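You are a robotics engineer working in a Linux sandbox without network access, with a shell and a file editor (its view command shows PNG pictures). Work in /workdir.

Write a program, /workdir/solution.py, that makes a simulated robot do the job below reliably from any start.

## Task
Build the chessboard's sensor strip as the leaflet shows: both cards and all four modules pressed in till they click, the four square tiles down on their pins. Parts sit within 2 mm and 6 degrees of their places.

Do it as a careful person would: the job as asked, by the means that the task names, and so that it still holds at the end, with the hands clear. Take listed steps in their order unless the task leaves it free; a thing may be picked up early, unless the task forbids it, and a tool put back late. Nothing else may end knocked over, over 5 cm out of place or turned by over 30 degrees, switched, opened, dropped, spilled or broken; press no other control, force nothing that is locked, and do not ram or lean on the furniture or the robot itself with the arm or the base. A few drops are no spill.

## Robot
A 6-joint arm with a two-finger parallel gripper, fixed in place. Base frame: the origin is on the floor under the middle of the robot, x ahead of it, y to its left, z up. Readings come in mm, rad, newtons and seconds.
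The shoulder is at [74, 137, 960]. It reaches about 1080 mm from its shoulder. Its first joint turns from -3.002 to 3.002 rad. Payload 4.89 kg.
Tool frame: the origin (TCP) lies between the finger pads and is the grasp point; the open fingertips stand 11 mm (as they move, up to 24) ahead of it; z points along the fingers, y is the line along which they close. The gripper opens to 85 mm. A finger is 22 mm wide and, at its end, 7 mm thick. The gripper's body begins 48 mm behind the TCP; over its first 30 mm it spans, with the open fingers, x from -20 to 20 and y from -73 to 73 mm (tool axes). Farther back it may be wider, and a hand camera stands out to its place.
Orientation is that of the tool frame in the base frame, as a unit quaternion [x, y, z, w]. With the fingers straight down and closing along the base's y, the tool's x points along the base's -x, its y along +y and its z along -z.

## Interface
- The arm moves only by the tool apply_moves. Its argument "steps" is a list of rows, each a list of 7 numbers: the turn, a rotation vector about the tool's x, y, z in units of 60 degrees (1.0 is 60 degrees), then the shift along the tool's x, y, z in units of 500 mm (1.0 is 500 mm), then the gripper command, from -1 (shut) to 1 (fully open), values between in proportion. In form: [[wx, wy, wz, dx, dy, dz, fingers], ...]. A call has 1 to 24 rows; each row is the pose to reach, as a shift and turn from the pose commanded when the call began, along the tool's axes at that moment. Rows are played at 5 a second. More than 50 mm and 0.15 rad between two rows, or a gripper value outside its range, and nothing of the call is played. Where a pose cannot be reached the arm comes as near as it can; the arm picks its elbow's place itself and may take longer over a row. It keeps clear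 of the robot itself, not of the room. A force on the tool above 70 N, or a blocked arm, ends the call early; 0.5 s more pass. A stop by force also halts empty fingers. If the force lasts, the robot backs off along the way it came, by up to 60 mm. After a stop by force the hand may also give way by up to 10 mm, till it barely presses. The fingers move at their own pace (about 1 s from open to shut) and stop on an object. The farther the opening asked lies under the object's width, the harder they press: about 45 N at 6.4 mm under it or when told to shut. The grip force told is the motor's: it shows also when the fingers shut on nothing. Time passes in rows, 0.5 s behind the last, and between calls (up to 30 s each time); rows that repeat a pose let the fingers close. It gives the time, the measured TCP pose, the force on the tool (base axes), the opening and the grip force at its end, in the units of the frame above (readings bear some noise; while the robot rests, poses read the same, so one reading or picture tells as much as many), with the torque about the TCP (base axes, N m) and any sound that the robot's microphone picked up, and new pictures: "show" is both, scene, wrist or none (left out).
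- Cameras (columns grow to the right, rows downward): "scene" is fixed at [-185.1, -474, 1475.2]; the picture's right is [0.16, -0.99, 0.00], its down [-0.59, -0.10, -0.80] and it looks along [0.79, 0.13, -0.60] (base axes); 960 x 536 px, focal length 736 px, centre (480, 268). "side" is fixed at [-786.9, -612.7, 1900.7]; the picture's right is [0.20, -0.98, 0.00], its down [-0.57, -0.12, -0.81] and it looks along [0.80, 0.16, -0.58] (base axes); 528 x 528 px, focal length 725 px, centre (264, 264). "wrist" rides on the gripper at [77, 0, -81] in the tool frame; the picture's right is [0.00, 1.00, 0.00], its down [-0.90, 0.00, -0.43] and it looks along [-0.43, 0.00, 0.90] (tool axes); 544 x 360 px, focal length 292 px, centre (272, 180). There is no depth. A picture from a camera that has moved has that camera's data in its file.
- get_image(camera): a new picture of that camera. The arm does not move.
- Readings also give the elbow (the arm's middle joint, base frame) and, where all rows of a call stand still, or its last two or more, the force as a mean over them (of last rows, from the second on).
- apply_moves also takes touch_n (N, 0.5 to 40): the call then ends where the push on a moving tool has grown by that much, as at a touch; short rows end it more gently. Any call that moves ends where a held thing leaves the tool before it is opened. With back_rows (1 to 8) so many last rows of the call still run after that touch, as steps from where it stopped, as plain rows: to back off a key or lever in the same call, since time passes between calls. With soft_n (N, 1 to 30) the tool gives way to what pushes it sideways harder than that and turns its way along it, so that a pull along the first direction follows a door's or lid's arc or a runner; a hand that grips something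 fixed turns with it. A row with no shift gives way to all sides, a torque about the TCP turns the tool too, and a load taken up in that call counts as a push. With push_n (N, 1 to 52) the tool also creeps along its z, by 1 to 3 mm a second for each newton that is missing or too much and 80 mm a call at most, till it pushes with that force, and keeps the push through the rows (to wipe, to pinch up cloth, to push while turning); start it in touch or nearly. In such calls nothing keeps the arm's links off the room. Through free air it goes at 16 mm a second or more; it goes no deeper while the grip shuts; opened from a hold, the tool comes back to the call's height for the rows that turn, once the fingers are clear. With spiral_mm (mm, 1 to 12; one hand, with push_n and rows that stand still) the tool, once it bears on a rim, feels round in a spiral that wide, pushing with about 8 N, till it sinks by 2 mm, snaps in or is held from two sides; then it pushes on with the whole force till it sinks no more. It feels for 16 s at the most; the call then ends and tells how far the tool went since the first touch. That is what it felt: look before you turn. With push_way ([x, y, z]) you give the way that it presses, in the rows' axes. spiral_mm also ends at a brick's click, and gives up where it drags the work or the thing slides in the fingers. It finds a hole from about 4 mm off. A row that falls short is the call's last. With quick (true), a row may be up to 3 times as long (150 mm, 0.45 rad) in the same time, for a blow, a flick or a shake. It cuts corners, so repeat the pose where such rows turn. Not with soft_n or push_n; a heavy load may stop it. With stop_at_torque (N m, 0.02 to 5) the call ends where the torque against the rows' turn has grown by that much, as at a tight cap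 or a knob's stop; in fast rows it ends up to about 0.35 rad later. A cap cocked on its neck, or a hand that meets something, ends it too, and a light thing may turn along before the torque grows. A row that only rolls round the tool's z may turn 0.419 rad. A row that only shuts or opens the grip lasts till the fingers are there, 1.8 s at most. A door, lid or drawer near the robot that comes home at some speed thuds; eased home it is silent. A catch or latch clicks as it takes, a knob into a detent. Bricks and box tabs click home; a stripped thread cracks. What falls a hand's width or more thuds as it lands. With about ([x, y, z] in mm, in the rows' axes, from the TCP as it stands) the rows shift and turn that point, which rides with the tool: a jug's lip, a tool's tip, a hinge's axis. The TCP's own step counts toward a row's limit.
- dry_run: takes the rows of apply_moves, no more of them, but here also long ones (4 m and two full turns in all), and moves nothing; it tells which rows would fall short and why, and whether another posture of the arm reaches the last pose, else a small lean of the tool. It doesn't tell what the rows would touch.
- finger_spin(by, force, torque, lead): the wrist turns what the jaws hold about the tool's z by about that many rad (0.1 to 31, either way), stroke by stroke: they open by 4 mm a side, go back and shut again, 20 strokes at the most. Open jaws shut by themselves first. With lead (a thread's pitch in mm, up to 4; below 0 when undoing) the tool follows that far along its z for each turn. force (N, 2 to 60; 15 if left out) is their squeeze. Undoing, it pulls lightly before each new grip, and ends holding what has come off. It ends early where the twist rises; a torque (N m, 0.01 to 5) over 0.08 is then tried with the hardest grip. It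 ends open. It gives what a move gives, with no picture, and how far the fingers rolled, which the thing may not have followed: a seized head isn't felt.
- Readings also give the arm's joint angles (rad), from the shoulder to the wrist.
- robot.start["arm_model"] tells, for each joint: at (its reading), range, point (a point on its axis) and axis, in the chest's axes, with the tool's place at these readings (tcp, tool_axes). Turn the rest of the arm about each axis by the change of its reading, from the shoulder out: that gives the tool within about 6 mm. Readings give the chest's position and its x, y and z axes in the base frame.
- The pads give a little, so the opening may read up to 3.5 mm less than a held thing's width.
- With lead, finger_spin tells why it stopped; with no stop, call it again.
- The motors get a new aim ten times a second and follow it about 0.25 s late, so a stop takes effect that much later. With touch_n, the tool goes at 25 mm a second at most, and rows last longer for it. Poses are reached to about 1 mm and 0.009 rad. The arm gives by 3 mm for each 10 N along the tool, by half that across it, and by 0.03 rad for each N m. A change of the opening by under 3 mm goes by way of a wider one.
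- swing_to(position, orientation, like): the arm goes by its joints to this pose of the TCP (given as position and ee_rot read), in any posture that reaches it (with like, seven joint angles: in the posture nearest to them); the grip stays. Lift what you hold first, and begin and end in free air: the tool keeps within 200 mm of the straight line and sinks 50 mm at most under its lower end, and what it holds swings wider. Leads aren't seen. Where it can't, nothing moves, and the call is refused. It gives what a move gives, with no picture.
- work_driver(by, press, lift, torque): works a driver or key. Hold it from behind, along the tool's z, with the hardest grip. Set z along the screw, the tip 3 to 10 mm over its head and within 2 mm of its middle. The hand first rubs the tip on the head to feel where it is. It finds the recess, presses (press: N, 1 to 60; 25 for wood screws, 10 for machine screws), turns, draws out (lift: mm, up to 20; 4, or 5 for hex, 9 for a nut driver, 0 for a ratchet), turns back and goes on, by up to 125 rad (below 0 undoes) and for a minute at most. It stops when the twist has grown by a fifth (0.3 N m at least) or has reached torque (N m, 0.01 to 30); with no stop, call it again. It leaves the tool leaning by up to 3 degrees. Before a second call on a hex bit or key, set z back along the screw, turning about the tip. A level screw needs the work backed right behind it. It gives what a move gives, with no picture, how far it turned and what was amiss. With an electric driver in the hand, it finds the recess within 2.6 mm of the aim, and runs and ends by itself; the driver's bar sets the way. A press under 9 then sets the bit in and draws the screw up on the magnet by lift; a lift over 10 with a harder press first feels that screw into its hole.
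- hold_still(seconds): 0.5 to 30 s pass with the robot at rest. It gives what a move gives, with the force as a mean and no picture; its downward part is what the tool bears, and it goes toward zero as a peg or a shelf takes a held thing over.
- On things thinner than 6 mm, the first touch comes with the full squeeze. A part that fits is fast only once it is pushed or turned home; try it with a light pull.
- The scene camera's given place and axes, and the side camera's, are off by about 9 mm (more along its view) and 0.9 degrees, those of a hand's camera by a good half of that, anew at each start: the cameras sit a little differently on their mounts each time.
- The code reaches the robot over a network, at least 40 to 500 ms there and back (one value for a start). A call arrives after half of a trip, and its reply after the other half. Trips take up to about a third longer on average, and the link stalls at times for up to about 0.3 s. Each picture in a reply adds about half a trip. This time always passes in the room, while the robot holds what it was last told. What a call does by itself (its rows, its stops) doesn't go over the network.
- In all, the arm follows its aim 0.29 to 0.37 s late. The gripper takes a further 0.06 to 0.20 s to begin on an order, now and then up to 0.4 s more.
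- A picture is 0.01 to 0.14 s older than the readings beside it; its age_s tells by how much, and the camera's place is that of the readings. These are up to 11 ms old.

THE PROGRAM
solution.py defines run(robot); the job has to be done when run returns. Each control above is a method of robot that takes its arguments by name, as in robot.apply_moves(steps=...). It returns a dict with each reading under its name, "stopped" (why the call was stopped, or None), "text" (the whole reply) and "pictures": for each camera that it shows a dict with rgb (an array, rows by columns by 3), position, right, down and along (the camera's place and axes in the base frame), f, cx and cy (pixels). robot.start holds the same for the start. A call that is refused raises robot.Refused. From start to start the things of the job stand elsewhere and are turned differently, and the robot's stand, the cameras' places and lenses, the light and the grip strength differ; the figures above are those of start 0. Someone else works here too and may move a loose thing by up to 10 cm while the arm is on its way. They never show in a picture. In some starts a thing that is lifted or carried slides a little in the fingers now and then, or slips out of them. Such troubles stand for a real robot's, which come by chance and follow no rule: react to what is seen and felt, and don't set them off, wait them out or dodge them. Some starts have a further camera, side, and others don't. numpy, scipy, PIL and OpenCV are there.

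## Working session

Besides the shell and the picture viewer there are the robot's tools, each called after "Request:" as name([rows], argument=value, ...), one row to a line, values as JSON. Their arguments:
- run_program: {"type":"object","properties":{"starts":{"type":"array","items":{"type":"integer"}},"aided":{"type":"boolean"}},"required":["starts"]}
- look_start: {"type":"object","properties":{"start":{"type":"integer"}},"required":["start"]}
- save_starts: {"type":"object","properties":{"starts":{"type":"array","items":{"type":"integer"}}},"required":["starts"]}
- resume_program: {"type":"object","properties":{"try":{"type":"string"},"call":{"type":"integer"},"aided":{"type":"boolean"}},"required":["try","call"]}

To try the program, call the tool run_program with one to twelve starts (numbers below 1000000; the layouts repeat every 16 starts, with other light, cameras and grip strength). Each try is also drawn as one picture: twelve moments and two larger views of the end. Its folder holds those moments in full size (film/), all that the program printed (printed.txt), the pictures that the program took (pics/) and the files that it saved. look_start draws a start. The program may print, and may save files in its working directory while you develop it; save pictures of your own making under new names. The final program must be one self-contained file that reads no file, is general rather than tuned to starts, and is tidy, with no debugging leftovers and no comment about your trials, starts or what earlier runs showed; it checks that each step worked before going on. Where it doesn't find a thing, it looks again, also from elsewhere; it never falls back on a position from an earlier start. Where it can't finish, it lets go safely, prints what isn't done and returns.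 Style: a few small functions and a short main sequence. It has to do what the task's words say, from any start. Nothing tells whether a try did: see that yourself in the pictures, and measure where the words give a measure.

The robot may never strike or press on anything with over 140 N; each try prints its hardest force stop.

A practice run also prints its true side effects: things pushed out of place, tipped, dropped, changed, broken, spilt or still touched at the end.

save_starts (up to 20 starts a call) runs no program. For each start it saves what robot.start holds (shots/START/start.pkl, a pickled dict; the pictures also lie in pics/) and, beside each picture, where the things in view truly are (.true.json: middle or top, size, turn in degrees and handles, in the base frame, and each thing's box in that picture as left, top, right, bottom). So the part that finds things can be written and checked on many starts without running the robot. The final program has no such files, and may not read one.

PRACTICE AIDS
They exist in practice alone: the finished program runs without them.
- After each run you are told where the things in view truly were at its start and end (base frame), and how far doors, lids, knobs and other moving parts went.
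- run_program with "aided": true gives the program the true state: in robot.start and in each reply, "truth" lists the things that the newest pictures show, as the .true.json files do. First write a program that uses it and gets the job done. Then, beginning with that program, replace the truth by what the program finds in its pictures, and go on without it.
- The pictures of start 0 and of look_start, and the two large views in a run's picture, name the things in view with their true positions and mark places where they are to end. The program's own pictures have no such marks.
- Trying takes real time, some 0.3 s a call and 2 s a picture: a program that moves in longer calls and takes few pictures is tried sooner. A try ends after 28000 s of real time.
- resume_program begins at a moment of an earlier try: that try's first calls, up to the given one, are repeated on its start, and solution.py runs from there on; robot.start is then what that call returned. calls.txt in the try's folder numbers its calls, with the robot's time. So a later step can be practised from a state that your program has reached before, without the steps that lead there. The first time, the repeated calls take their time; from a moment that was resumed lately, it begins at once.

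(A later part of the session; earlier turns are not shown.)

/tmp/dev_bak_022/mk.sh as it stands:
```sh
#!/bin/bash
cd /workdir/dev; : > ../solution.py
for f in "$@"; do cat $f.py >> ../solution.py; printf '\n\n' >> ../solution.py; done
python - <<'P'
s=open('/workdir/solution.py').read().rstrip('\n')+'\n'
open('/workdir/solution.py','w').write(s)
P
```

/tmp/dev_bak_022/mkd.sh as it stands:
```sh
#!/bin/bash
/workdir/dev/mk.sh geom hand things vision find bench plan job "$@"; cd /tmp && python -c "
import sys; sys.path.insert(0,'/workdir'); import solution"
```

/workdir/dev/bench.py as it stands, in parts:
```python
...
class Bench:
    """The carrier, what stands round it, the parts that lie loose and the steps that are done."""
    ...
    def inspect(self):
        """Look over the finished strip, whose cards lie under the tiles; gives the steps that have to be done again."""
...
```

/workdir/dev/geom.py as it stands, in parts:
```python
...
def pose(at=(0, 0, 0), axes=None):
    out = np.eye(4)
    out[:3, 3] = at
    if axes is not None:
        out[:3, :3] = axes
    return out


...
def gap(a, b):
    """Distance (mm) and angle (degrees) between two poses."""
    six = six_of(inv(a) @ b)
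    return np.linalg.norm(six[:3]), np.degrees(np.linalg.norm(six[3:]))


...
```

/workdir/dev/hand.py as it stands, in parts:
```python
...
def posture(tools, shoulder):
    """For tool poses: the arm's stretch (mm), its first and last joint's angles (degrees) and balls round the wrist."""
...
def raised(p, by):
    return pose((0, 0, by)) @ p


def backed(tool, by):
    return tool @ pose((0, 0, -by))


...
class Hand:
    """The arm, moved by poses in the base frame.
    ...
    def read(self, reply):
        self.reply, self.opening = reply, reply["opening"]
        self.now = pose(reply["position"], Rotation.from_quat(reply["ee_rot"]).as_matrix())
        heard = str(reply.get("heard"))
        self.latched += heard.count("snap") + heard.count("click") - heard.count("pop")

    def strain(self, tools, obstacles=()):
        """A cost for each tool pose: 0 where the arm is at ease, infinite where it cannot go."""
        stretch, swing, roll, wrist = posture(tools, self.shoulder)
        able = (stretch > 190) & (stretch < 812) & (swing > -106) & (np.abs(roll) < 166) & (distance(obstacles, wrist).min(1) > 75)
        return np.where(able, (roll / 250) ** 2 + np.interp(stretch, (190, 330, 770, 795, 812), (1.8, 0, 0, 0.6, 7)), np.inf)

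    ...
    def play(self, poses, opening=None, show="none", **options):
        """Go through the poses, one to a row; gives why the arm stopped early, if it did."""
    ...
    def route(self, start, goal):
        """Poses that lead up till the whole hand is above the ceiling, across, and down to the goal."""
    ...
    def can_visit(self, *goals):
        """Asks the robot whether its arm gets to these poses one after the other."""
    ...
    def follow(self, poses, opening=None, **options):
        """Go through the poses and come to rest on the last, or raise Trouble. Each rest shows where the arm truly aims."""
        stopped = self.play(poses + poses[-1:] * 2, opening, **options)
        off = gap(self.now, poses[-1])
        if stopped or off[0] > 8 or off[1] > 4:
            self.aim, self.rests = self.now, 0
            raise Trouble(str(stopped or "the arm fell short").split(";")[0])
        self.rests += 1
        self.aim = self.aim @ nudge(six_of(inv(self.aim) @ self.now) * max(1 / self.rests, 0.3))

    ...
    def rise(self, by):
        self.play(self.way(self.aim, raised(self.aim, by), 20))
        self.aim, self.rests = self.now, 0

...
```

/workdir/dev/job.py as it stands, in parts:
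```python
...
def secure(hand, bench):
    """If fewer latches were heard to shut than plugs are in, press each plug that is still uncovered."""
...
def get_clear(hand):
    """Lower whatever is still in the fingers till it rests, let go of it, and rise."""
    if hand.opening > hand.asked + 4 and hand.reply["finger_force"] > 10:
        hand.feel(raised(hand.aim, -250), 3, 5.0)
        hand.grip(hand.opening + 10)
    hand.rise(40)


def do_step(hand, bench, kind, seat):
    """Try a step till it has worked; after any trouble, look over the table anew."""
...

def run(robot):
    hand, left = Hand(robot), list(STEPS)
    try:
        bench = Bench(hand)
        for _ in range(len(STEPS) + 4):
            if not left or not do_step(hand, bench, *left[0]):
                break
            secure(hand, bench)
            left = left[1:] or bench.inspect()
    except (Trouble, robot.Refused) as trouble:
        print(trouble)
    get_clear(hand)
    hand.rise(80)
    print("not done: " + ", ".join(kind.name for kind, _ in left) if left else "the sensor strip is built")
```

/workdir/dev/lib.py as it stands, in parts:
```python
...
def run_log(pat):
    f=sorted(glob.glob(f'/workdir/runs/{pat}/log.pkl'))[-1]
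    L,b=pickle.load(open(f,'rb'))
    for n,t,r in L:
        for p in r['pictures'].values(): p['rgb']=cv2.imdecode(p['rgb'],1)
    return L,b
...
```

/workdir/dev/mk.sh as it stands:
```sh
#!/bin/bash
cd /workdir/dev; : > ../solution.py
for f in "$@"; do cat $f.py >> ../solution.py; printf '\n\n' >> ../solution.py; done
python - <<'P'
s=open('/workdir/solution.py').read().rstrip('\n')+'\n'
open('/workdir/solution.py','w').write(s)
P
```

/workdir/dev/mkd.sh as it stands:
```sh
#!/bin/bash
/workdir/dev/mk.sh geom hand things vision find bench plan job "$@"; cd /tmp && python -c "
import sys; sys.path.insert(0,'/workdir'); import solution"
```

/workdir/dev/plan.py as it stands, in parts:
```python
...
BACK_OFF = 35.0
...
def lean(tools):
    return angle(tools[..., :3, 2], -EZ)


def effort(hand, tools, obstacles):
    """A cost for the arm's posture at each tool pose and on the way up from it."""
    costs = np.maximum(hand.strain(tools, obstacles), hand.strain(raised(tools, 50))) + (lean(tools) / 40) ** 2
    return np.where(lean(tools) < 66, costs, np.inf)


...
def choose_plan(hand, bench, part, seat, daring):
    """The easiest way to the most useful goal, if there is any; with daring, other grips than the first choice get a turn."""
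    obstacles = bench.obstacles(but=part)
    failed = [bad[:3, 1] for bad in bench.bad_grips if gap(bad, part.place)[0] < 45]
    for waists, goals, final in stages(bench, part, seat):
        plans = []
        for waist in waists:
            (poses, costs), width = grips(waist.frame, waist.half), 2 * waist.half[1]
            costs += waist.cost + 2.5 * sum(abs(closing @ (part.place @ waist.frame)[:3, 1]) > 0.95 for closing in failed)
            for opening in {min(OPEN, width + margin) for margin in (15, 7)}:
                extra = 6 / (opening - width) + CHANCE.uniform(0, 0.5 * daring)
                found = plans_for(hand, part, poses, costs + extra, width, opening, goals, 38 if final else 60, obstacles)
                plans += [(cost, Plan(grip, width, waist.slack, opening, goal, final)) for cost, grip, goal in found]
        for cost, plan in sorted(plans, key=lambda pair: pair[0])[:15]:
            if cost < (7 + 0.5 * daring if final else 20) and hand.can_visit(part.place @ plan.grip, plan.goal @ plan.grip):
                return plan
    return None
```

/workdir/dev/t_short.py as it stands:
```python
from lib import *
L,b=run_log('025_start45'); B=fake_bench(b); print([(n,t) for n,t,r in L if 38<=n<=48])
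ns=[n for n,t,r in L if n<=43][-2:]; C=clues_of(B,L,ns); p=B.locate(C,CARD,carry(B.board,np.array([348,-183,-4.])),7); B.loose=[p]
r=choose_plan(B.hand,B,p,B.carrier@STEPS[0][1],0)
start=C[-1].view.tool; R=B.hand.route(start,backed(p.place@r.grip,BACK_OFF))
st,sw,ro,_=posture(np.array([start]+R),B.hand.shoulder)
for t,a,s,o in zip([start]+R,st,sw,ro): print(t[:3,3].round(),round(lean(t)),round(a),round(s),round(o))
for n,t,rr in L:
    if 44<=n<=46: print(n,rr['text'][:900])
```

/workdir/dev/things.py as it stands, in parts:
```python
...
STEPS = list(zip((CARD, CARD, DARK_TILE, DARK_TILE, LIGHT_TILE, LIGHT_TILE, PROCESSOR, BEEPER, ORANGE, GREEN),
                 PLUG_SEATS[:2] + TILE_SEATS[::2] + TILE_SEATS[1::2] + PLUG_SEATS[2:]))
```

```bash
cd /workdir; python - <<'P'
import re
p='dev/plan.py'; s=open(p).read()
s=s.replace('''    """A cost for the arm's posture at each tool pose and on the way up from it."""
    costs = np.maximum(hand.strain(tools, obstacles), hand.strain(raised(tools, 50))) + (lean(tools) / 40) ** 2
    return np.where(lean(tools) < 66, costs, np.inf)''','''    """A cost for the arm's posture at each tool pose and on the ways up and back from it."""
    strains = [hand.strain(tools, obstacles), hand.strain(raised(tools, 50)), hand.strain(backed(tools, BACK_OFF))]
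    return np.where(lean(tools) < 66, np.max(strains, 0) + (lean(tools) / 40) ** 2, np.inf)''')
s=s.replace('''            if cost < (7 + 0.5 * daring if final else 20) and hand.can_visit(part.place @ plan.grip, plan.goal @ plan.grip):
                return plan''','''            start, end = part.place @ plan.grip, plan.goal @ plan.grip
            if cost < (7 + 0.5 * daring if final else 20) and hand.can_visit(backed(start, BACK_OFF), start, end):
                return plan''')
open(p,'w').write(s)
P
sed -n '/def can_visit/,/return False/p' dev/hand.py; cat dev/lib.py | head -60; cat dev/t_mc.py
```

```text
    def can_visit(self, *goals):
        """Asks the robot whether its arm gets to these poses one after the other."""
        poses = [p for a, b in zip((self.aim,) + goals, goals) for p in self.route(a, b)]
        chosen = np.unique(np.linspace(len(poses) - 1, 0, 23).round().astype(int))
        try:
            return "would fall short" not in self.robot.dry_run(steps=self.rows([poses[k] for k in chosen]))
        except self.robot.Refused:
            return False
import pickle,glob,sys,time,os
_D='/workdir/dev/'
for _f in ['geom','hand','things','vision','find','bench','plan','job']:
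    if os.path.exists(_D+_f+'.py'): exec(compile(open(_D+_f+'.py').read(),_D+_f+'.py','exec'))
from show import sheet,rectify
np.set_printoptions(suppress=True,linewidth=200,precision=2)
LOGS={int(f.split('start')[1].split('/')[0]):f for f in glob.glob('/workdir/runs/00[67]_start*/log.pkl')}
def load(s): return pickle.load(open(LOGS[s],'rb'))
def truth_of(L,name):
    for t,r in L:
        for q in r['truth']:
            if q['name']==name: return q
def overlay(v,items,k=3,crop=None,dots=True):
    im=cv2.resize(v.rgb,None,fx=k,fy=k,interpolation=cv2.INTER_CUBIC).clip(0,255)
    im=(255*(im/255)**0.7).astype(np.uint8)
    for shape,P in items:
        if not dots: break
        seen=facing_edges(shape,carry(inv(P),v.camera[:3,3]))
        for p in v.project(carry(P,shape.at[seen])): cv2.circle(im,tuple(int(round(x)) for x in (p+.5)*k-.5),1 if k>2 else 0,(255,0,255),-1)
    if crop:
        c=(v.project(carry(items[0][1],np.array([0,0,10.])))*k).astype(int); im=cv2.getRectSubPix(im,(crop[0]*k,crop[1]*k),(float(c[0]),float(c[1])))
    return im[::-1,::-1].copy()
def run_log(pat):
    f=sorted(glob.glob(f'/workdir/runs/{pat}/log.pkl'))[-1]
    L,b=pickle.load(open(f,'rb'))
    for n,t,r in L:
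        for p in r['pictures'].values(): p['rgb']=cv2.imdecode(p['rgb'],1)
    return L,b
class FakeHand(Hand):
    def __init__(s,b): s.tall=b['tall']; s.shoulder=np.array([60,0,960.]); s.ceiling=b['carrier'][2,3]+68; s.asked=85
    def can_visit(s,*g): return True
def fake_bench(b,done=0):
    B=Bench.__new__(Bench); B.__dict__.update(b); B.hand=FakeHand(b); B.loose=[]; B.phantoms=[]; B.bad_grips=[]; B.done=list(STEPS[:done]); B.surveys=1; B.handled=done>0
    return B
def clues_of(B,L,ns):
    out=[]
    for n,t,r in L:
        if n in ns: B.hand.reply=r; out.append(B.clues())
    return out
from lib import *
rng=np.random.default_rng(int(sys.argv[1])); T0=time.time(); res=[]
BS=[run_log(f'023_start{s}')[1] for s in range(32,44)]
def rest(B,kind,x,y,att):
    """quasi-static drop: lowest middle over small tilts"""
    base=pose(carry(B.board,np.array([x,y,0.])))@turn(EZ,rng.uniform(0,360))@att@pose(-kind.middle)
    P=base[None]; S=B.supports(); pts=np.vstack([kind.corners,kind.shape.spots[::3]])
    def low(P):
        P=P.copy(); P[:,2,3]+=rise_needed(S,placed(P,pts)).max(1); return P
    P=low(P)
    for k in range(25):
        Q=low(shaken(kind,np.repeat(P,24,0),0,rng.normal(0,0.03,(24,3))*(1,1,0))); h=placed(Q,kind.middle[None])[:,0,2]
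        if h.min()<placed(P,kind.middle[None])[0,0,2]-0.02: P=Q[h.argmin()][None]
    return P[0]
while time.time()-T0<float(sys.argv[2]):
    i=rng.integers(12); k=rng.integers(10); B=fake_bench(BS[i],k); kind,seat=STEPS[k]
    while True:
        x=rng.uniform(-430,80) if kind.flat else rng.uniform(-130,430); y=rng.uniform(-197,195)
        p=carry(B.board,np.array([x,y,10.]))
        if not B.over_carrier(p,kind.radius+5) and distance(B.hand.tall,p[None])[0]>kind.radius and (abs(x)>330 or abs(y)>110 or rng.random()<0.3): break
    att=np.eye(4) if kind.flat else [np.eye(4),turn(EX,34),turn(EX,90),turn(EX,180)][rng.choice(4,p=(.55,.2,.2,.05))]
    part=Part(kind,rest(B,kind,x,y,att)); B.loose=[part]
    r=choose_plan(B.hand,B,part,B.carrier@seat,0)
    out='none' if r is None else 'final' if r.final else 'rest'
    res.append(out)
    if r is None: print(32+i,kind.name[:10],carry(inv(B.board),part.middle).round(),'tilt',round(angle(part.place[:3,2],EZ)),'yaw',round(bearing((inv(B.board)@part.place)[:3,0])%180),'reach',round(np.hypot(*(part.middle[:2]-(60,0)))),'tall',round(distance(B.hand.tall,part.middle[None])[0]),flush=True); pickle.dump((i,k,part.place),open(f'/tmp/mc_{sys.argv[1]}_{len(res)}.pkl','wb'))
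print({o:res.count(o) for o in set(res)})
```

```bash
cd /workdir; python - <<'P'
p='dev/hand.py'; s=open(p).read()
s=s.replace('''        poses = [p for a, b in zip((self.aim,) + goals, goals) for p in self.route(a, b)]
        chosen = np.unique(np.linspace(len(poses) - 1, 0, 23).round().astype(int))
''','''        legs = [self.route(a, b) for a, b in zip((self.aim,) + goals, goals)]
        poses, ends = sum(legs, []), np.cumsum([len(leg) for leg in legs]) - 1
        chosen = np.union1d(np.linspace(0, len(poses) - 1, 24 - len(legs)).round().astype(int), ends)
''')
open(p,'w').write(s)
p='dev/job.py'; s=open(p).read()
old=s[s.index('def run(robot):'):]
new='''def run(robot):
    hand, left = Hand(robot), list(STEPS)
    try:
        bench = Bench(hand)
        for _ in range(len(STEPS) + 4):
            if not left or not do_step(hand, bench, *left[0]):
                break
            secure(hand, bench)
            left = left[1:] or bench.inspect()
    except Exception as error:
        print(f"cannot go on: {error!r}")
    get_clear(hand)
    hand.rise(80)
    print("not done: " + ", ".join(kind.name for kind, _ in left) if left else "the sensor strip is built")
'''
s=s.replace(old,new)
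open(p,'w').write(s)
P
cd dev; python t_short.py 2>&1 | head -30; (timeout 200 python t_mc.py 11 120 & timeout 200 python t_mc.py 12 120; wait)
```

```text
[(39, 'follow'), (41, 'follow'), (43, 'follow'), (45, 'follow'), (48, 'follow')]
[ 198. -445.  823.] 14 316 -96 -66
[ 198. -445.  848.] 14 324 -96 -66
[ 197. -442.  848.] 18 300 -98 -61
[ 197. -440.  848.] 22 276 -99 -55
[ 196. -437.  848.] 26 252 -101 -50
[ 195. -434.  848.] 30 229 -103 -45
[ 195. -434.  819.] 30 223 -103 -45
[ 195. -434.  791.] 30 221 -103 -45
45 clock: 134.1
position: [191.9, -430.3, 836.6]
ee_rot: [0.411, 0.858, -0.138, 0.275]
contact_force: [-0.4, 0.3, -0.1]
torque: [0.01, 0.0, 0.02]
opening: 85.2
finger_force: 0.0
joint angles: [-1.859, 0.237, 0.0, 2.646, 3.281, 1.077, -0.864]
elbow: [37.5, -98.1, 1374.0]
out of reach, approached as far as the arm can: row 6 (row 6: the arm would meet the robot's body; short by 2.0 mm and 0.052 rad)
joints allow a turn about the tool's z of: [0.0, -2.094]
chest position: [0.1, 0.1, 960.1]
chest axes: [[1.0, 0.0, 0.0], [0.0, 1.0, 0.0], [0.0, 0.0, 1.0]]
{'final': 26, 'rest': 7}
{'final': 35, 'rest': 8}
```

```bash
cd /workdir; cat dev/judge.py; ls runs/025_start45; dev/mkd.sh dbg
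```

```text
#!/usr/bin/env python
"""short report of tries: judge.py runs/015_*"""
import sys,re
for d in sys.argv[1:]:
    t=open(d+'/dbg.txt').read().split('\n')
    n=sum('seated True' in l for l in t)
    print('##',d,'ok steps',n,'dry',sum(' dry ' in l for l in t),'spirals',sum('spiral' in l for l in t),'rest',sum(' rest ' in l for l in t),t[-2][:12],t[-2][-8:])
    last=''
    for l in t:
        if '== examine' in l: last=l[l.index('examine')+8:][:48]
        if 'INJECT' in l or 'NONE' in l or 'inspect' in l and '[]' not in l or 'TROUBLE' in l or 'Error' in l or 'seated False' in l or 'on top False' in l or ('STOP' in l and 'it sank' not in l) or 'heard' in l and 'snap' not in l or 'blade' in l: print('  ',l[:110],'|',last[:34] if 'blade' not in l else '')
calls.txt
dbg.txt
film
film.png
log.pkl
pics
printed.txt
solution.py
```

Request:
run_program(starts=[100,101,102,103,104,105,106,107,108,109,110,111])

```text
start 100: the program ran to its end; ended at 705 s after 290 calls; force stops 0; side effects: none; picture: runs/026_start100/film.png
truly, at the start (base frame, mm): dark square tile middle [1006.0, -141.0, 757.0], turned 163.0 degrees; light square tile middle [818.0, -94.0, 759.0], turned -26.0 degrees; dark square tile middle [608.0, -145.0, 755.0], turned -60.0 degrees; light square tile middle [702.0, -63.0, 757.0], turned 160.0 degrees; sensor card middle [557.0, -289.0, 764.0], turned -170.0 degrees; sensor card middle [329.0, -507.0, 764.0], turned -17.0 degrees; processor module middle [467.0, -674.0, 763.0], turned -175.0 degrees; beeper middle [637.0, -247.0, 763.0], turned -69.0 degrees; orange terminal block middle [450.0, -288.0, 748.0], turned 11.0 degrees; green terminal block middle [525.0, -405.0, 764.0], turned 96.0 degrees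; strip carrier middle [687.0, -368.0, 778.0], turned -135.0 degrees; sensor kit board middle [655.0, -336.0, 750.0], turned -135.0 degrees
truly, at the end (base frame, mm): dark square tile middle [716.0, -338.0, 798.0], turned -135.0 degrees; light square tile middle [754.0, -300.0, 798.0], turned 45.0 degrees; dark square tile middle [793.0, -262.0, 798.0], turned 45.0 degrees; light square tile middle [679.0, -376.0, 798.0], turned -135.0 degrees; sensor card middle [697.0, -357.0, 781.0], turned -135.0 degrees; sensor card middle [774.0, -281.0, 781.0], turned 45.0 degrees; processor module middle [637.0, -448.0, 781.0], turned 45.0 degrees; beeper middle [597.0, -488.0, 781.0], turned -136.0 degrees; orange terminal block middle [603.0, -411.0, 782.0], turned 45.0 degrees; green terminal block middle [564.0, -451.0, 782.0], turned 45.0 degrees; strip carrier middle [687.0, -368.0, 778.0], turned -135.0 degrees; sensor kit board middle [655.0, -336.0, 750.0], turned -135.0 degrees; sensor strip leaflet middle [980.0, -482.0, 873.0], turned -142.0 degrees
the sensor strip is built

start 101: the program ran to its end; ended at 695 s after 281 calls; force stops 0; side effects: none; picture: runs/026_start101/film.png
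truly, at the start (base frame, mm): dark square tile middle [762.0, -110.0, 759.0], turned -143.0 degrees; light square tile middle [608.0, -191.0, 759.0], turned 105.0 degrees; dark square tile middle [910.0, -238.0, 756.0], turned -134.0 degrees; light square tile middle [935.0, -43.0, 753.0], turned 110.0 degrees; sensor card middle [472.0, -383.0, 764.0], turned 38.0 degrees; sensor card middle [547.0, -621.0, 750.0], turned 45.0 degrees; processor module middle [565.0, -532.0, 763.0], turned 134.0 degrees; beeper middle [377.0, -276.0, 749.0], turned 57.0 degrees; orange terminal block middle [260.0, -503.0, 750.0], turned 112.0 degrees; green terminal block middle [802.0, -390.0, 750.0], turned 52.0 degrees; sensor kit board middle [620.0, -301.0, 750.0], turned -135.0 degrees; strip carrier middle [652.0, -332.0, 778.0], turned -135.0 degrees
truly, at the end (base frame, mm): dark square tile middle [758.0, -227.0, 798.0], turned -135.0 degrees; light square tile middle [720.0, -265.0, 798.0], turned -134.0 degrees; dark square tile middle [681.0, -303.0, 798.0], turned -135.0 degrees; light square tile middle [643.0, -341.0, 798.0], turned -135.0 degrees; sensor card middle [739.0, -246.0, 781.0], turned -135.0 degrees; sensor card middle [662.0, -322.0, 781.0], turned 45.0 degrees; processor module middle [602.0, -413.0, 781.0], turned 45.0 degrees; beeper middle [563.0, -452.0, 781.0], turned 44.0 degrees; orange terminal block middle [568.0, -376.0, 782.0], turned -135.0 degrees; green terminal block middle [529.0, -416.0, 782.0], turned -135.0 degrees; strip carrier middle [652.0, -332.0, 778.0], turned -135.0 degrees; sensor kit board middle [620.0, -301.0, 750.0], turned -135.0 degrees; sensor strip leaflet middle [925.0, -472.0, 873.0], turned -130.0 degrees
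light square tile: it has been moved
light square tile: the arm fell short
the sensor strip is built

start 102: the program ran to its end; ended at 625 s after 236 calls; force stops 0; side effects: none; picture: runs/026_start102/film.png
truly, at the start (base frame, mm): dark square tile middle [672.0, -238.0, 759.0], turned -137.0 degrees; light square tile middle [759.0, -128.0, 759.0], turned 30.0 degrees; dark square tile middle [1026.0, -265.0, 756.0], turned 153.0 degrees; light square tile middle [919.0, -95.0, 759.0], turned 53.0 degrees; sensor card middle [557.0, -356.0, 764.0], turned 6.0 degrees; sensor card middle [740.0, -521.0, 764.0], turned -104.0 degrees; processor module middle [347.0, -586.0, 757.0], turned -135.0 degrees; beeper middle [606.0, -726.0, 749.0], turned 168.0 degrees; orange terminal block middle [383.0, -537.0, 764.0], turned -31.0 degrees; green terminal block middle [462.0, -341.0, 750.0], turned -22.0 degrees
truly, at the end (base frame, mm): dark square tile middle [829.0, -298.0, 798.0], turned -135.0 degrees; light square tile middle [714.0, -413.0, 798.0], turned 45.0 degrees; dark square tile middle [752.0, -375.0, 798.0], turned -135.0 degrees; light square tile middle [790.0, -336.0, 798.0], turned 45.0 degrees; sensor card middle [810.0, -317.0, 781.0], turned 45.0 degrees; sensor card middle [733.0, -393.0, 781.0], turned 45.0 degrees; processor module middle [673.0, -484.0, 781.0], turned -135.0 degrees; beeper middle [633.0, -523.0, 781.0], turned -135.0 degrees; orange terminal block middle [639.0, -447.0, 782.0], turned -135.0 degrees; green terminal block middle [600.0, -486.0, 782.0], turned -135.0 degrees; strip carrier middle [723.0, -403.0, 778.0], turned -135.0 degrees; sensor kit board middle [691.0, -371.0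, 750.0], turned -135.0 degrees; sensor strip leaflet middle [1004.0, -545.0, 873.0], turned -132.0 degrees
the sensor strip is built

start 103: the program ran to its end; ended at 660 s after 271 calls; force stops 0; side effects: none; picture: runs/026_start103/film.png
truly, at the start (base frame, mm): dark square tile middle [685.0, -74.0, 759.0], turned 86.0 degrees; light square tile middle [883.0, -42.0, 745.0], turned 125.0 degrees; dark square tile middle [407.0, -227.0, 759.0], turned 123.0 degrees; light square tile middle [775.0, 54.0, 752.0], turned 78.0 degrees; sensor card middle [210.0, -560.0, 750.0], turned 141.0 degrees; sensor card middle [366.0, -611.0, 764.0], turned -38.0 degrees; processor module middle [421.0, -540.0, 763.0], turned 18.0 degrees; beeper middle [409.0, -470.0, 763.0], turned 56.0 degrees; orange terminal block middle [307.0, -407.0, 764.0], turned 90.0 degrees; green terminal block middle [303.0, -222.0, 750.0], turned 112.0 degrees; strip carrier middle [546.0, -297.0, 778.0], turned -135.0 degrees; sensor kit board middle [514.0, -265.0, 750.0], turned -135.0 degrees
truly, at the end (base frame, mm): dark square tile middle [575.0, -268.0, 798.0], turned 45.0 degrees; light square tile middle [537.0, -306.0, 798.0], turned 45.0 degrees; dark square tile middle [651.0, -192.0, 798.0], turned -135.0 degrees; light square tile middle [613.0, -229.0, 798.0], turned 45.0 degrees; sensor card middle [556.0, -287.0, 781.0], turned 45.0 degrees; sensor card middle [632.0, -211.0, 781.0], turned 45.0 degrees; processor module middle [496.0, -378.0, 781.0], turned -135.0 degrees; beeper middle [456.0, -417.0, 781.0], turned 45.0 degrees; orange terminal block middle [462.0, -341.0, 782.0], turned 45.0 degrees; green terminal block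 middle [422.0, -380.0, 782.0], turned 45.0 degrees; strip carrier middle [545.0, -297.0, 778.0], turned -135.0 degrees; sensor kit board middle [514.0, -265.0, 750.0], turned -135.0 degrees; sensor strip leaflet middle [660.0, -575.0, 873.0], turned -133.0 degrees
beeper: it is not where it was seen
the sensor strip is built

start 104: the program ran to its end; ended at 651 s after 236 calls; force stops 0; side effects: none; picture: runs/026_start104/film.png
truly, at the start (base frame, mm): dark square tile middle [793.0, -229.0, 759.0], turned 160.0 degrees; light square tile middle [898.0, -136.0, 745.0], turned -31.0 degrees; dark square tile middle [789.0, -52.0, 754.0], turned 151.0 degrees; light square tile middle [749.0, -402.0, 756.0], turned -45.0 degrees; sensor card middle [403.0, -594.0, 764.0], turned 101.0 degrees; sensor card middle [227.0, -582.0, 764.0], turned -107.0 degrees; processor module middle [466.0, -701.0, 749.0], turned 23.0 degrees; beeper middle [517.0, -347.0, 763.0], turned 31.0 degrees; orange terminal block middle [240.0, -487.0, 764.0], turned -27.0 degrees; green terminal block middle [380.0, -340.0, 764.0], turned -145.0 degrees; sensor kit board middle [549.0, -371.0, 750.0], turned -135.0 degrees; strip carrier middle [581.0, -403.0, 778.0], turned -135.0 degrees
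truly, at the end (base frame, mm): dark square tile middle [611.0, -374.0, 798.0], turned 45.0 degrees; light square tile middle [572.0, -412.0, 798.0], turned -135.0 degrees; dark square tile middle [687.0, -298.0, 798.0], turned -135.0 degrees; light square tile middle [649.0, -335.0, 798.0], turned 45.0 degrees; sensor card middle [668.0, -317.0, 781.0], turned -135.0 degrees; sensor card middle [591.0, -393.0, 781.0], turned -135.0 degrees; processor module middle [532.0, -484.0, 781.0], turned -135.0 degrees; beeper middle [492.0, -523.0, 781.0], turned -135.0 degrees; orange terminal block middle [498.0, -447.0, 782.0], turned -135.0 degrees; green terminal block middle [458.0, -486.0, 782.0], turned -135.0 degrees; strip carrier middle [581.0, -403.0, 778.0], turned -135.0 degrees; sensor kit board middle [549.0, -371.0, 750.0], turned -135.0 degrees; sensor strip leaflet middle [833.0, -554.0, 873.0], turned -137.0 degrees
the sensor strip is built

start 105: the program ran to its end; ended at 715 s after 268 calls; force stops 0; side effects: none; picture: runs/026_start105/film.png
truly, at the start (base frame, mm): dark square tile middle [640.0, -440.0, 756.0], turned 162.0 degrees; light square tile middle [696.0, -228.0, 759.0], turned 54.0 degrees; dark square tile middle [523.0, -180.0, 759.0], turned 81.0 degrees; light square tile middle [634.0, -92.0, 759.0], turned 139.0 degrees; sensor card middle [377.0, -332.0, 764.0], turned 98.0 degrees; sensor card middle [235.0, -409.0, 764.0], turned -72.0 degrees; processor module middle [250.0, -525.0, 763.0], turned 26.0 degrees; beeper middle [163.0, -447.0, 749.0], turned 167.0 degrees; orange terminal block middle [133.0, -584.0, 750.0], turned -159.0 degrees; green terminal block middle [494.0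, -306.0, 764.0], turned -125.0 degrees
truly, at the end (base frame, mm): dark square tile middle [540.0, -374.0, 798.0], turned 44.0 degrees; light square tile middle [501.0, -412.0, 798.0], turned -135.0 degrees; dark square tile middle [617.0, -297.0, 798.0], turned 45.0 degrees; light square tile middle [578.0, -336.0, 798.0], turned 45.0 degrees; sensor card middle [597.0, -317.0, 781.0], turned -135.0 degrees; sensor card middle [520.0, -393.0, 781.0], turned -135.0 degrees; processor module middle [460.0, -483.0, 781.0], turned 45.0 degrees; beeper middle [421.0, -523.0, 781.0], turned 44.0 degrees; orange terminal block middle [427.0, -446.0, 782.0], turned -135.0 degrees; green terminal block middle [387.0, -486.0, 782.0], turned -135.0 degrees; strip carrier middle [510.0, -403.0, 778.0], turned -135.0 degrees; sensor kit board middle [479.0, -371.0, 750.0], turned -135.0 degrees; sensor strip leaflet middle [730.0, -571.0, 873.0], turned -136.0 degrees
green terminal block: it has been moved
the sensor strip is built

start 106: the program ran to its end; ended at 674 s after 229 calls; force stops 0; side effects: none; picture: runs/026_start106/film.png
truly, at the start (base frame, mm): dark square tile middle [980.0, -248.0, 755.0], turned -54.0 degrees; light square tile middle [808.0, -483.0, 756.0], turned 135.0 degrees; dark square tile middle [879.0, -412.0, 757.0], turned -158.0 degrees; light square tile middle [715.0, -183.0, 759.0], turned -35.0 degrees; sensor card middle [519.0, -771.0, 761.0], turned -68.0 degrees; sensor card middle [309.0, -694.0, 753.0], turned -92.0 degrees; processor module middle [543.0, -431.0, 763.0], turned -169.0 degrees; beeper middle [470.0, -348.0, 749.0], turned -41.0 degrees; orange terminal block middle [622.0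, -655.0, 764.0], turned -28.0 degrees; green terminal block middle [589.0, -264.0, 764.0], turned 48.0 degrees
truly, at the end (base frame, mm): dark square tile middle [681.0, -444.0, 798.0], turned -135.0 degrees; light square tile middle [642.0, -482.0, 798.0], turned 45.0 degrees; dark square tile middle [758.0, -368.0, 798.0], turned -135.0 degrees; light square tile middle [720.0, -406.0, 798.0], turned 45.0 degrees; sensor card middle [662.0, -463.0, 781.0], turned -135.0 degrees; sensor card middle [738.0, -387.0, 781.0], turned 45.0 degrees; processor module middle [601.0, -554.0, 781.0], turned 45.0 degrees; beeper middle [562.0, -593.0, 781.0], turned -135.0 degrees; orange terminal block middle [568.0, -517.0, 782.0], turned -135.0 degrees; green terminal block middle [528.0, -556.0, 782.0], turned -135.0 degrees; strip carrier middle [651.0, -473.0, 778.0], turned -135.0 degrees; sensor kit board middle [620.0, -442.0, 750.0], turned -135.0 degrees; sensor strip leaflet middle [933.0, -610.0, 873.0], turned -140.0 degrees
the sensor strip is built

start 107: the program ran to its end; ended at 650 s after 229 calls; force stops 0; side effects: none; picture: runs/026_start107/film.png
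truly, at the start (base frame, mm): dark square tile middle [726.0, -363.0, 755.0], turned -101.0 degrees; light square tile middle [527.0, -233.0, 759.0], turned -107.0 degrees; dark square tile middle [462.0, -308.0, 759.0], turned -155.0 degrees; light square tile middle [677.0, -23.0, 757.0], turned -180.0 degrees; sensor card middle [427.0, -615.0, 764.0], turned -48.0 degrees; sensor card middle [347.0, -441.0, 764.0], turned -157.0 degrees; processor module middle [192.0, -414.0, 749.0], turned 38.0 degrees; beeper middle [417.0, -260.0, 763.0], turned -139.0 degrees; orange terminal block middle [276.0, -360.0, 764.0], turned -168.0 degrees; green terminal block middle [163.0, -634.0, 750.0], turned 48.0 degrees; sensor kit board middle [479.0, -371.0, 750.0], turned -135.0 degrees; strip carrier middle [510.0, -403.0, 778.0], turned -135.0 degrees
truly, at the end (base frame, mm): dark square tile middle [539.0, -374.0, 798.0], turned -135.0 degrees; light square tile middle [578.0, -336.0, 798.0], turned -135.0 degrees; dark square tile middle [616.0, -298.0, 798.0], turned -135.0 degrees; light square tile middle [501.0, -412.0, 798.0], turned 45.0 degrees; sensor card middle [521.0, -393.0, 781.0], turned -135.0 degrees; sensor card middle [597.0, -316.0, 781.0], turned 45.0 degrees; processor module middle [461.0, -484.0, 781.0], turned 45.0 degrees; beeper middle [421.0, -523.0, 781.0], turned -134.0 degrees; orange terminal block middle [427.0, -447.0, 782.0], turned 45.0 degrees; green terminal block middle [387.0, -486.0, 782.0], turned 45.0 degrees; strip carrier middle [510.0, -403.0, 778.0], turned -135.0 degrees; sensor kit board middle [479.0, -371.0, 750.0], turned -135.0 degrees; sensor strip leaflet middle [703.0, -639.0, 873.0], turned -139.0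 degrees
the sensor strip is built

start 108: the program ran to its end; ended at 757 s after 264 calls; force stops 0; side effects: none; picture: runs/026_start108/film.png
truly, at the start (base frame, mm): dark square tile middle [774.0, -57.0, 759.0], turned 37.0 degrees; light square tile middle [902.0, 17.0, 745.0], turned -154.0 degrees; dark square tile middle [640.0, -110.0, 759.0], turned -71.0 degrees; light square tile middle [971.0, -63.0, 745.0], turned 59.0 degrees; sensor card middle [391.0, -530.0, 764.0], turned 39.0 degrees; sensor card middle [542.0, -660.0, 750.0], turned -25.0 degrees; processor module middle [573.0, -255.0, 763.0], turned 51.0 degrees; beeper middle [363.0, -318.0, 749.0], turned -91.0 degrees; orange terminal block middle [489.0, -237.0, 764.0], turned -51.0 degrees; green terminal block middle [725.0, -127.0, 764.0], turned 84.0 degrees; sensor kit board middle [620.0, -301.0, 750.0], turned -135.0 degrees; strip carrier middle [652.0, -332.0, 778.0], turned -135.0 degrees
truly, at the end (base frame, mm): dark square tile middle [758.0, -227.0, 798.0], turned 45.0 degrees; light square tile middle [720.0, -265.0, 798.0], turned -135.0 degrees; dark square tile middle [681.0, -304.0, 798.0], turned 45.0 degrees; light square tile middle [643.0, -341.0, 798.0], turned 45.0 degrees; sensor card middle [662.0, -322.0, 781.0], turned -135.0 degrees; sensor card middle [739.0, -246.0, 781.0], turned 45.0 degrees; processor module middle [603.0, -413.0, 781.0], turned 45.0 degrees; beeper middle [563.0, -453.0, 781.0], turned -136.0 degrees; orange terminal block middle [569.0, -376.0, 782.0], turned -135.0 degrees; green terminal block middle [529.0, -416.0, 782.0], turned 45.0 degrees; strip carrier middle [652.0, -333.0, 778.0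], turned -135.0 degrees; sensor kit board middle [620.0, -301.0, 750.0], turned -135.0 degrees; sensor strip leaflet middle [931.0, -468.0, 873.0], turned -128.0 degrees
orange terminal block: it has been moved
the sensor strip is built

start 109: the program ran to its end; ended at 687 s after 274 calls; force stops 0; side effects: none; picture: runs/026_start109/film.png
truly, at the start (base frame, mm): dark square tile middle [907.0, -146.0, 759.0], turned 66.0 degrees; light square tile middle [616.0, -73.0, 755.0], turned 135.0 degrees; dark square tile middle [791.0, -146.0, 759.0], turned 53.0 degrees; light square tile middle [532.0, -250.0, 759.0], turned 180.0 degrees; sensor card middle [282.0, -374.0, 749.0], turned -154.0 degrees; sensor card middle [211.0, -454.0, 750.0], turned -143.0 degrees; processor module middle [585.0, -590.0, 749.0], turned -59.0 degrees; beeper middle [430.0, -700.0, 763.0], turned -161.0 degrees; orange terminal block middle [379.0, -443.0, 764.0], turned -74.0 degrees; green terminal block middle [571.0, -155.0, 764.0], turned -64.0 degrees; sensor kit board middle [585.0, -336.0, 750.0], turned -135.0 degrees; strip carrier middle [617.0, -368.0, 778.0], turned -135.0 degrees
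truly, at the end (base frame, mm): dark square tile middle [722.0, -263.0, 798.0], turned 45.0 degrees; light square tile middle [685.0, -301.0, 798.0], turned -135.0 degrees; dark square tile middle [646.0, -339.0, 798.0], turned 45.0 degrees; light square tile middle [608.0, -377.0, 798.0], turned 45.0 degrees; sensor card middle [704.0, -281.0, 781.0], turned -135.0 degrees; sensor card middle [627.0, -357.0, 781.0], turned 45.0 degrees; processor module middle [567.0, -448.0, 781.0], turned -136.0 degrees; beeper middle [527.0, -488.0, 781.0], turned -135.0 degrees; orange terminal block middle [533.0, -411.0, 782.0], turned -135.0 degrees; green terminal block middle [494.0, -451.0, 782.0], turned -135.0 degrees; strip carrier middle [617.0, -368.0, 778.0], turned -135.0 degrees; sensor kit board middle [585.0, -336.0, 750.0], turned -135.0 degrees; sensor strip leaflet middle [836.0, -540.0, 873.0], turned -136.0 degrees
orange terminal block: it is not where it was seen
the sensor strip is built

start 110: the program ran to its end; ended at 600 s after 251 calls; force stops 0; side effects: none; picture: runs/026_start110/film.png
truly, at the start (base frame, mm): dark square tile middle [818.0, -57.0, 745.0], turned -124.0 degrees; light square tile middle [684.0, -122.0, 759.0], turned 89.0 degrees; dark square tile middle [388.0, -301.0, 759.0], turned 137.0 degrees; light square tile middle [470.0, -202.0, 759.0], turned 178.0 degrees; sensor card middle [618.0, -483.0, 749.0], turned 40.0 degrees; sensor card middle [406.0, -709.0, 750.0], turned 30.0 degrees; processor module middle [506.0, -549.0, 763.0], turned 73.0 degrees; beeper middle [418.0, -544.0, 763.0], turned 30.0 degrees; orange terminal block middle [203.0, -469.0, 764.0], turned -157.0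 degrees; green terminal block middle [325.0, -362.0, 764.0], turned -83.0 degrees
truly, at the end (base frame, mm): dark square tile middle [574.0, -338.0, 798.0], turned 45.0 degrees; light square tile middle [537.0, -376.0, 798.0], turned 45.0 degrees; dark square tile middle [652.0, -261.0, 798.0], turned -136.0 degrees; light square tile middle [613.0, -300.0, 798.0], turned -135.0 degrees; sensor card middle [556.0, -357.0, 781.0], turned 45.0 degrees; sensor card middle [632.0, -281.0, 781.0], turned -135.0 degrees; processor module middle [496.0, -448.0, 781.0], turned 45.0 degrees; beeper middle [456.0, -487.0, 781.0], turned 45.0 degrees; orange terminal block middle [462.0, -411.0, 782.0], turned -135.0 degrees; green terminal block middle [422.0, -450.0, 782.0], turned -135.0 degrees; strip carrier middle [546.0, -367.0, 778.0], turned -135.0 degrees; sensor kit board middle [514.0, -336.0, 750.0], turned -135.0 degrees; sensor strip leaflet middle [823.0, -479.0, 873.0], turned -136.0 degrees
processor module: it is not where it was seen
the sensor strip is built

start 111: the program ran to its end; ended at 639 s after 252 calls; force stops 0; side effects: none; picture: runs/026_start111/film.png
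truly, at the start (base frame, mm): dark square tile middle [954.0, -135.0, 754.0], turned 128.0 degrees; light square tile middle [622.0, -28.0, 759.0], turned 41.0 degrees; dark square tile middle [749.0, -69.0, 759.0], turned 170.0 degrees; light square tile middle [551.0, -199.0, 759.0], turned -42.0 degrees; sensor card middle [676.0, -417.0, 750.0], turned 36.0 degrees; sensor card middle [412.0, -342.0, 764.0], turned 132.0 degrees; processor module middle [561.0, -478.0, 763.0], turned -94.0 degrees; beeper middle [295.0, -492.0, 763.0], turned 47.0 degrees; orange terminal block middle [439.0, -221.0, 764.0], turned -126.0 degrees; green terminal block middle [555.0, -576.0, 750.0], turned 149.0 degrees; sensor kit board middle [585.0, -265.0, 750.0], turned -135.0 degrees; strip carrier middle [617.0, -297.0, 778.0], turned -135.0 degrees
truly, at the end (base frame, mm): dark square tile middle [723.0, -191.0, 798.0], turned -135.0 degrees; light square tile middle [684.0, -230.0, 798.0], turned 44.0 degrees; dark square tile middle [645.0, -268.0, 798.0], turned -135.0 degrees; light square tile middle [608.0, -306.0, 798.0], turned 45.0 degrees; sensor card middle [703.0, -210.0, 781.0], turned 45.0 degrees; sensor card middle [627.0, -287.0, 781.0], turned -135.0 degrees; processor module middle [567.0, -377.0, 781.0], turned -135.0 degrees; beeper middle [527.0, -417.0, 781.0], turned 45.0 degrees; orange terminal block middle [533.0, -341.0, 782.0], turned -135.0 degrees; green terminal block middle [493.0, -380.0, 782.0], turned 45.0 degrees; strip carrier middle [617.0, -297.0, 778.0], turned -135.0 degrees; sensor kit board middle [585.0, -265.0, 750.0], turned -135.0 degrees; sensor strip leaflet middle [831.0, -503.0, 873.0], turned -131.0 degrees
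dark square tile: stopped in row 11: the held thing left the tool
the sensor strip is built
```

```bash
cd /workdir; python dev/judge.py runs/026_* | grep -v blade; cat runs/026_start101/printed.txt; grep -n -B12 -A6 "fell short" runs/026_start101/dbg.txt | cut -c1-220
```

```text
## runs/026_start100 ok steps 10 dry 0 spirals 0 rest 1 [290 705] sa  cpu 178
## runs/026_start101 ok steps 10 dry 0 spirals 0 rest 2 [281 695] sa  cpu 237
   [147 368] TROUBLE it has been moved | light square tile 2.05 [-405.   41
   [150 372] TROUBLE the arm fell short | light square tile 2.05 [-405.   41
## runs/026_start102 ok steps 10 dry 0 spirals 1 rest 1 [236 625] sa  cpu 159
## runs/026_start103 ok steps 10 dry 0 spirals 0 rest 2 [271 660] sa  cpu 171
   [184 464] TROUBLE it is not where it was seen | processor module 1.49 [260. 129.  
## runs/026_start104 ok steps 10 dry 0 spirals 0 rest 1 [236 651] sa  cpu 161
## runs/026_start105 ok steps 10 dry 0 spirals 0 rest 1 [268 715] sa  cpu 174
   [223 619] TROUBLE it has been moved | green terminal block 1.77 [-57. -3
## runs/026_start106 ok steps 10 dry 0 spirals 3 rest 0 [229 674] sa  cpu 146
## runs/026_start107 ok steps 10 dry 0 spirals 1 rest 0 [229 649] sa  cpu 142
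## runs/026_start108 ok steps 10 dry 0 spirals 0 rest 1 [264 757] sa  cpu 171
   [183 546] TROUBLE it has been moved | orange terminal block 1.93 [  48. 
## runs/026_start109 ok steps 10 dry 0 spirals 0 rest 2 [274 687] sa  cpu 176
   [194 504] TROUBLE it is not where it was seen | beeper 2.16 [367. 148.  11.] tilt 
## runs/026_start110 ok steps 10 dry 0 spirals 2 rest 0 [251 600] sa  cpu 150
   [140 346] TROUBLE it is not where it was seen | light square tile 2.38 [-272.  -31
## runs/026_start111 ok steps 10 dry 0 spirals 2 rest 0 [252 638] sa  cpu 159
   [93 236]   STOP stopped in row 11: the held thing left the tool; the commanded pose is now the measured on | dark square tile 2.29 [-256.  -24.
   [93 239] TROUBLE stopped in row 11: the held thing left the tool | dark square tile 2.29 [-256.  -24.
light square tile: it has been moved
light square tile: the arm fell short
the sensor strip is built
64-[131 321]   plan 4.7 final w 53 68 lean 0 0 tip [ 0.  -0.   1.5]
65-[133 332]     feel False  [-0.5, 0.6, -0.3]
66-[134 333]   took 52.8 [-1.2  0.   0.9 -0.   0.2  0. ]
67-[135 338]   in hand [0. 0. 0.] 0.0
68-[135 338]   carrier True [0.27, 0.81, 0.02]
69-[137 343]     feel True [ 0.1  0.   0.4 -0.1  0.   0.2] [0.5, 0.2, -0.4]
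70-[139 347]     press 8 [ 0.1  0.2  0.3  0.  -0.   0.2] [-1.0, -0.7, 2.0]
71-[141 350]   carrier True [-0.22, 0.31, -0.05]
72-[141 350]   seated True [ 98. 111.  70.  65.]
73-[145 360] == examine light square tile 2.05 [-405.   41.   -1.] tilt 14
74-[146 360]   plan 2.8 final w 53 68 lean 26 16 tip [-0.1 -0.   5.2]
75-[147 368] TROUBLE it has been moved
76:[150 372] TROUBLE the arm fell short
77-[153 375]   carrier True [-0.98, -0.78, -0.03]
78-[153 375]   refound [-0.49, -0.2, -0.05] [67.6]
79-[169 397] survey 40.3 2 pro:1.7(203,124,11) gre:1.2(-62,197,-4) ora:1.5(397,-110,0) lig:2.4(-471,27,-8) bee:1.3(155,-189,-1)
80-[173 435] == examine light square tile 2.18 [-471.   29.   -9.] tilt 0
81-[174 435]   plan 1.5 final w 53 60 lean 8 8 tip [0.3 0.  2.8]
82-[176 443]     feel False  [0.4, -0.6, -0.4]
```

View /workdir/runs/026_start101/film.png

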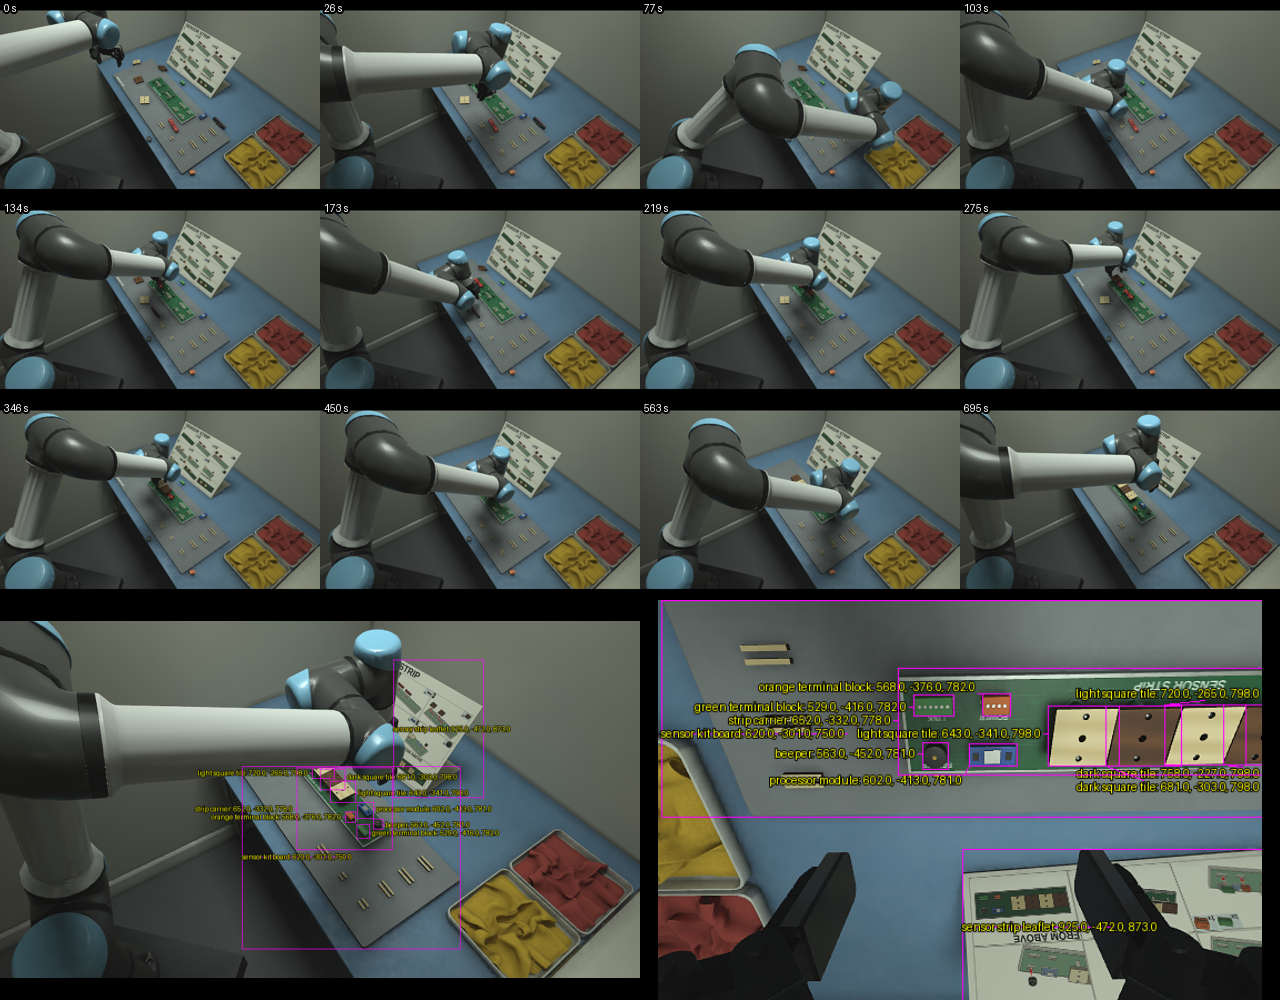

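```bash
cd /workdir; sed -n '146,154p' runs/026_start101/calls.txt | cut -c1-260; cd dev; cat > t_short2.py <<'P'
from lib import *
L,b=run_log('026_start101')
for n,t,r in L:
    if 147<=n<=153:
        T=pose(r['position'],Rotation.from_quat(r['ee_rot']).as_matrix())
        print(n,t,r['text'][:700]); print('posture',[np.round(x) for x in posture(T,np.array([60,0,960.]))[:3]],lean(T)); print()
P
python t_short2.py
```

```text
146 365.2 s dry_run
147 367.5 s apply_moves
148 368.8 s apply_moves
149 369.0 s dry_run
150 372.2 s apply_moves
151 373.3 s apply_moves
152 373.4 s dry_run
153 374.9 s apply_moves
154 375.5 s dry_run
147 follow clock: 367.5
position: [938.3, -19.3, 801.3]
ee_rot: [0.552, 0.804, -0.197, 0.103]
contact_force: [-0.2, 0.4, 0.5]
mean force: [0.27, 0.08, -0.33]
torque: [0.03, 0.0, 0.02]
opening: 68.5
finger_force: 0.1
joint angles: [-0.056, 1.232, 0.0, 0.539, 1.74, 2.018, 1.155]
elbow: [462.5, -12.2, 1099.2]
joints allow a turn about the tool's z of: [1.92, -4.189]
chest position: [-0.0, -0.0, 959.9]
chest axes: [[1.0, 0.0, 0.0], [0.0, 1.0, 0.0], [0.0, 0.0, 1.0]]
posture [np.float64(787.0), np.float64(-3.0), np.float64(66.0)] 25.681480377771358

150 follow clock: 372.2
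position: [606.2, -281.9, 1048.6]
ee_rot: [0.38, 0.924, 0.014, -0.039]
contact_force: [0.5, 0.3, 0.3]
mean force: [-0.89, 0.03, 0.83]
torque: [-0.01, 0.04, 0.0]
opening: 68.5
finger_force: 0.1
joint angles: [-0.698, 0.319, 0.0, 1.419, 1.655, 1.567, 0.082]
elbow: [169.1, -81.2, 1360.2]
joints allow a turn about the tool's z of: [2.967, -3.142]
chest position: [-0.0, -0.0, 959.9]
chest axes: [[1.0, 0.0, 0.0], [0.0, 1.0, 0.0], [0.0, 0.0, 1.0]]
posture [np.float64(620.0), np.float64(-40.0), np.float64(5.0)] 4.749910035062055

153 follow clock: 374.9
position: [600.6, -283.0, 1038.9]
ee_rot: [0.38, 0.924, 0.018, -0.042]
contact_force: [0.1, 0.6, 0.1]
mean force: [-0.02, -0.17, -0.34]
torque: [-0.02, 0.01, -0.01]
opening: 68.5
finger_force: 0.1
joint angles: [-0.707, 0.318, 0.0, 1.445, 1.67, 1.562, 0.073]
elbow: [165.5, -83.5, 1363.9]
joints allow a turn about the tool's z of: [2.967, -3.142]
chest position: [-0.0, -0.0, 959.9]
chest axes: [[1.0, 0.0, 0.0], [0.0, 1.0, 0.0], [0.0, 0.0, 1.0]]
posture [np.float64(613.0), np.float64(-41.0), np.float64(4.0)] 5.2373520336988975
```

```bash
cd /workdir; python - <<'P'
p='dev/hand.py'; s=open(p).read()
old='''        stopped = self.play(poses + poses[-1:] * 2, opening, **options)
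        off = gap(self.now, poses[-1])
        if stopped or off[0] > 8 or off[1] > 4:
'''
new='''        leeway = 8 + gap(self.aim, poses[-1])[0] / 60
        stopped = self.play(poses + poses[-1:] * 2, opening, **options)
        off = gap(self.now, poses[-1])
        if stopped or off[0] > leeway or off[1] > 4:
'''
assert old in s
open(p,'w').write(s.replace(old,new))
P
dev/mkd.sh dbg; awk '{ if (length($0)>130) c++; if (length($0)>120) d++; if (length($0)>m) m=length($0)} END {print c,d,m}' dev/{geom,hand,things,vision,find,bench,plan,job}.py
```

```text
12 55 141
```

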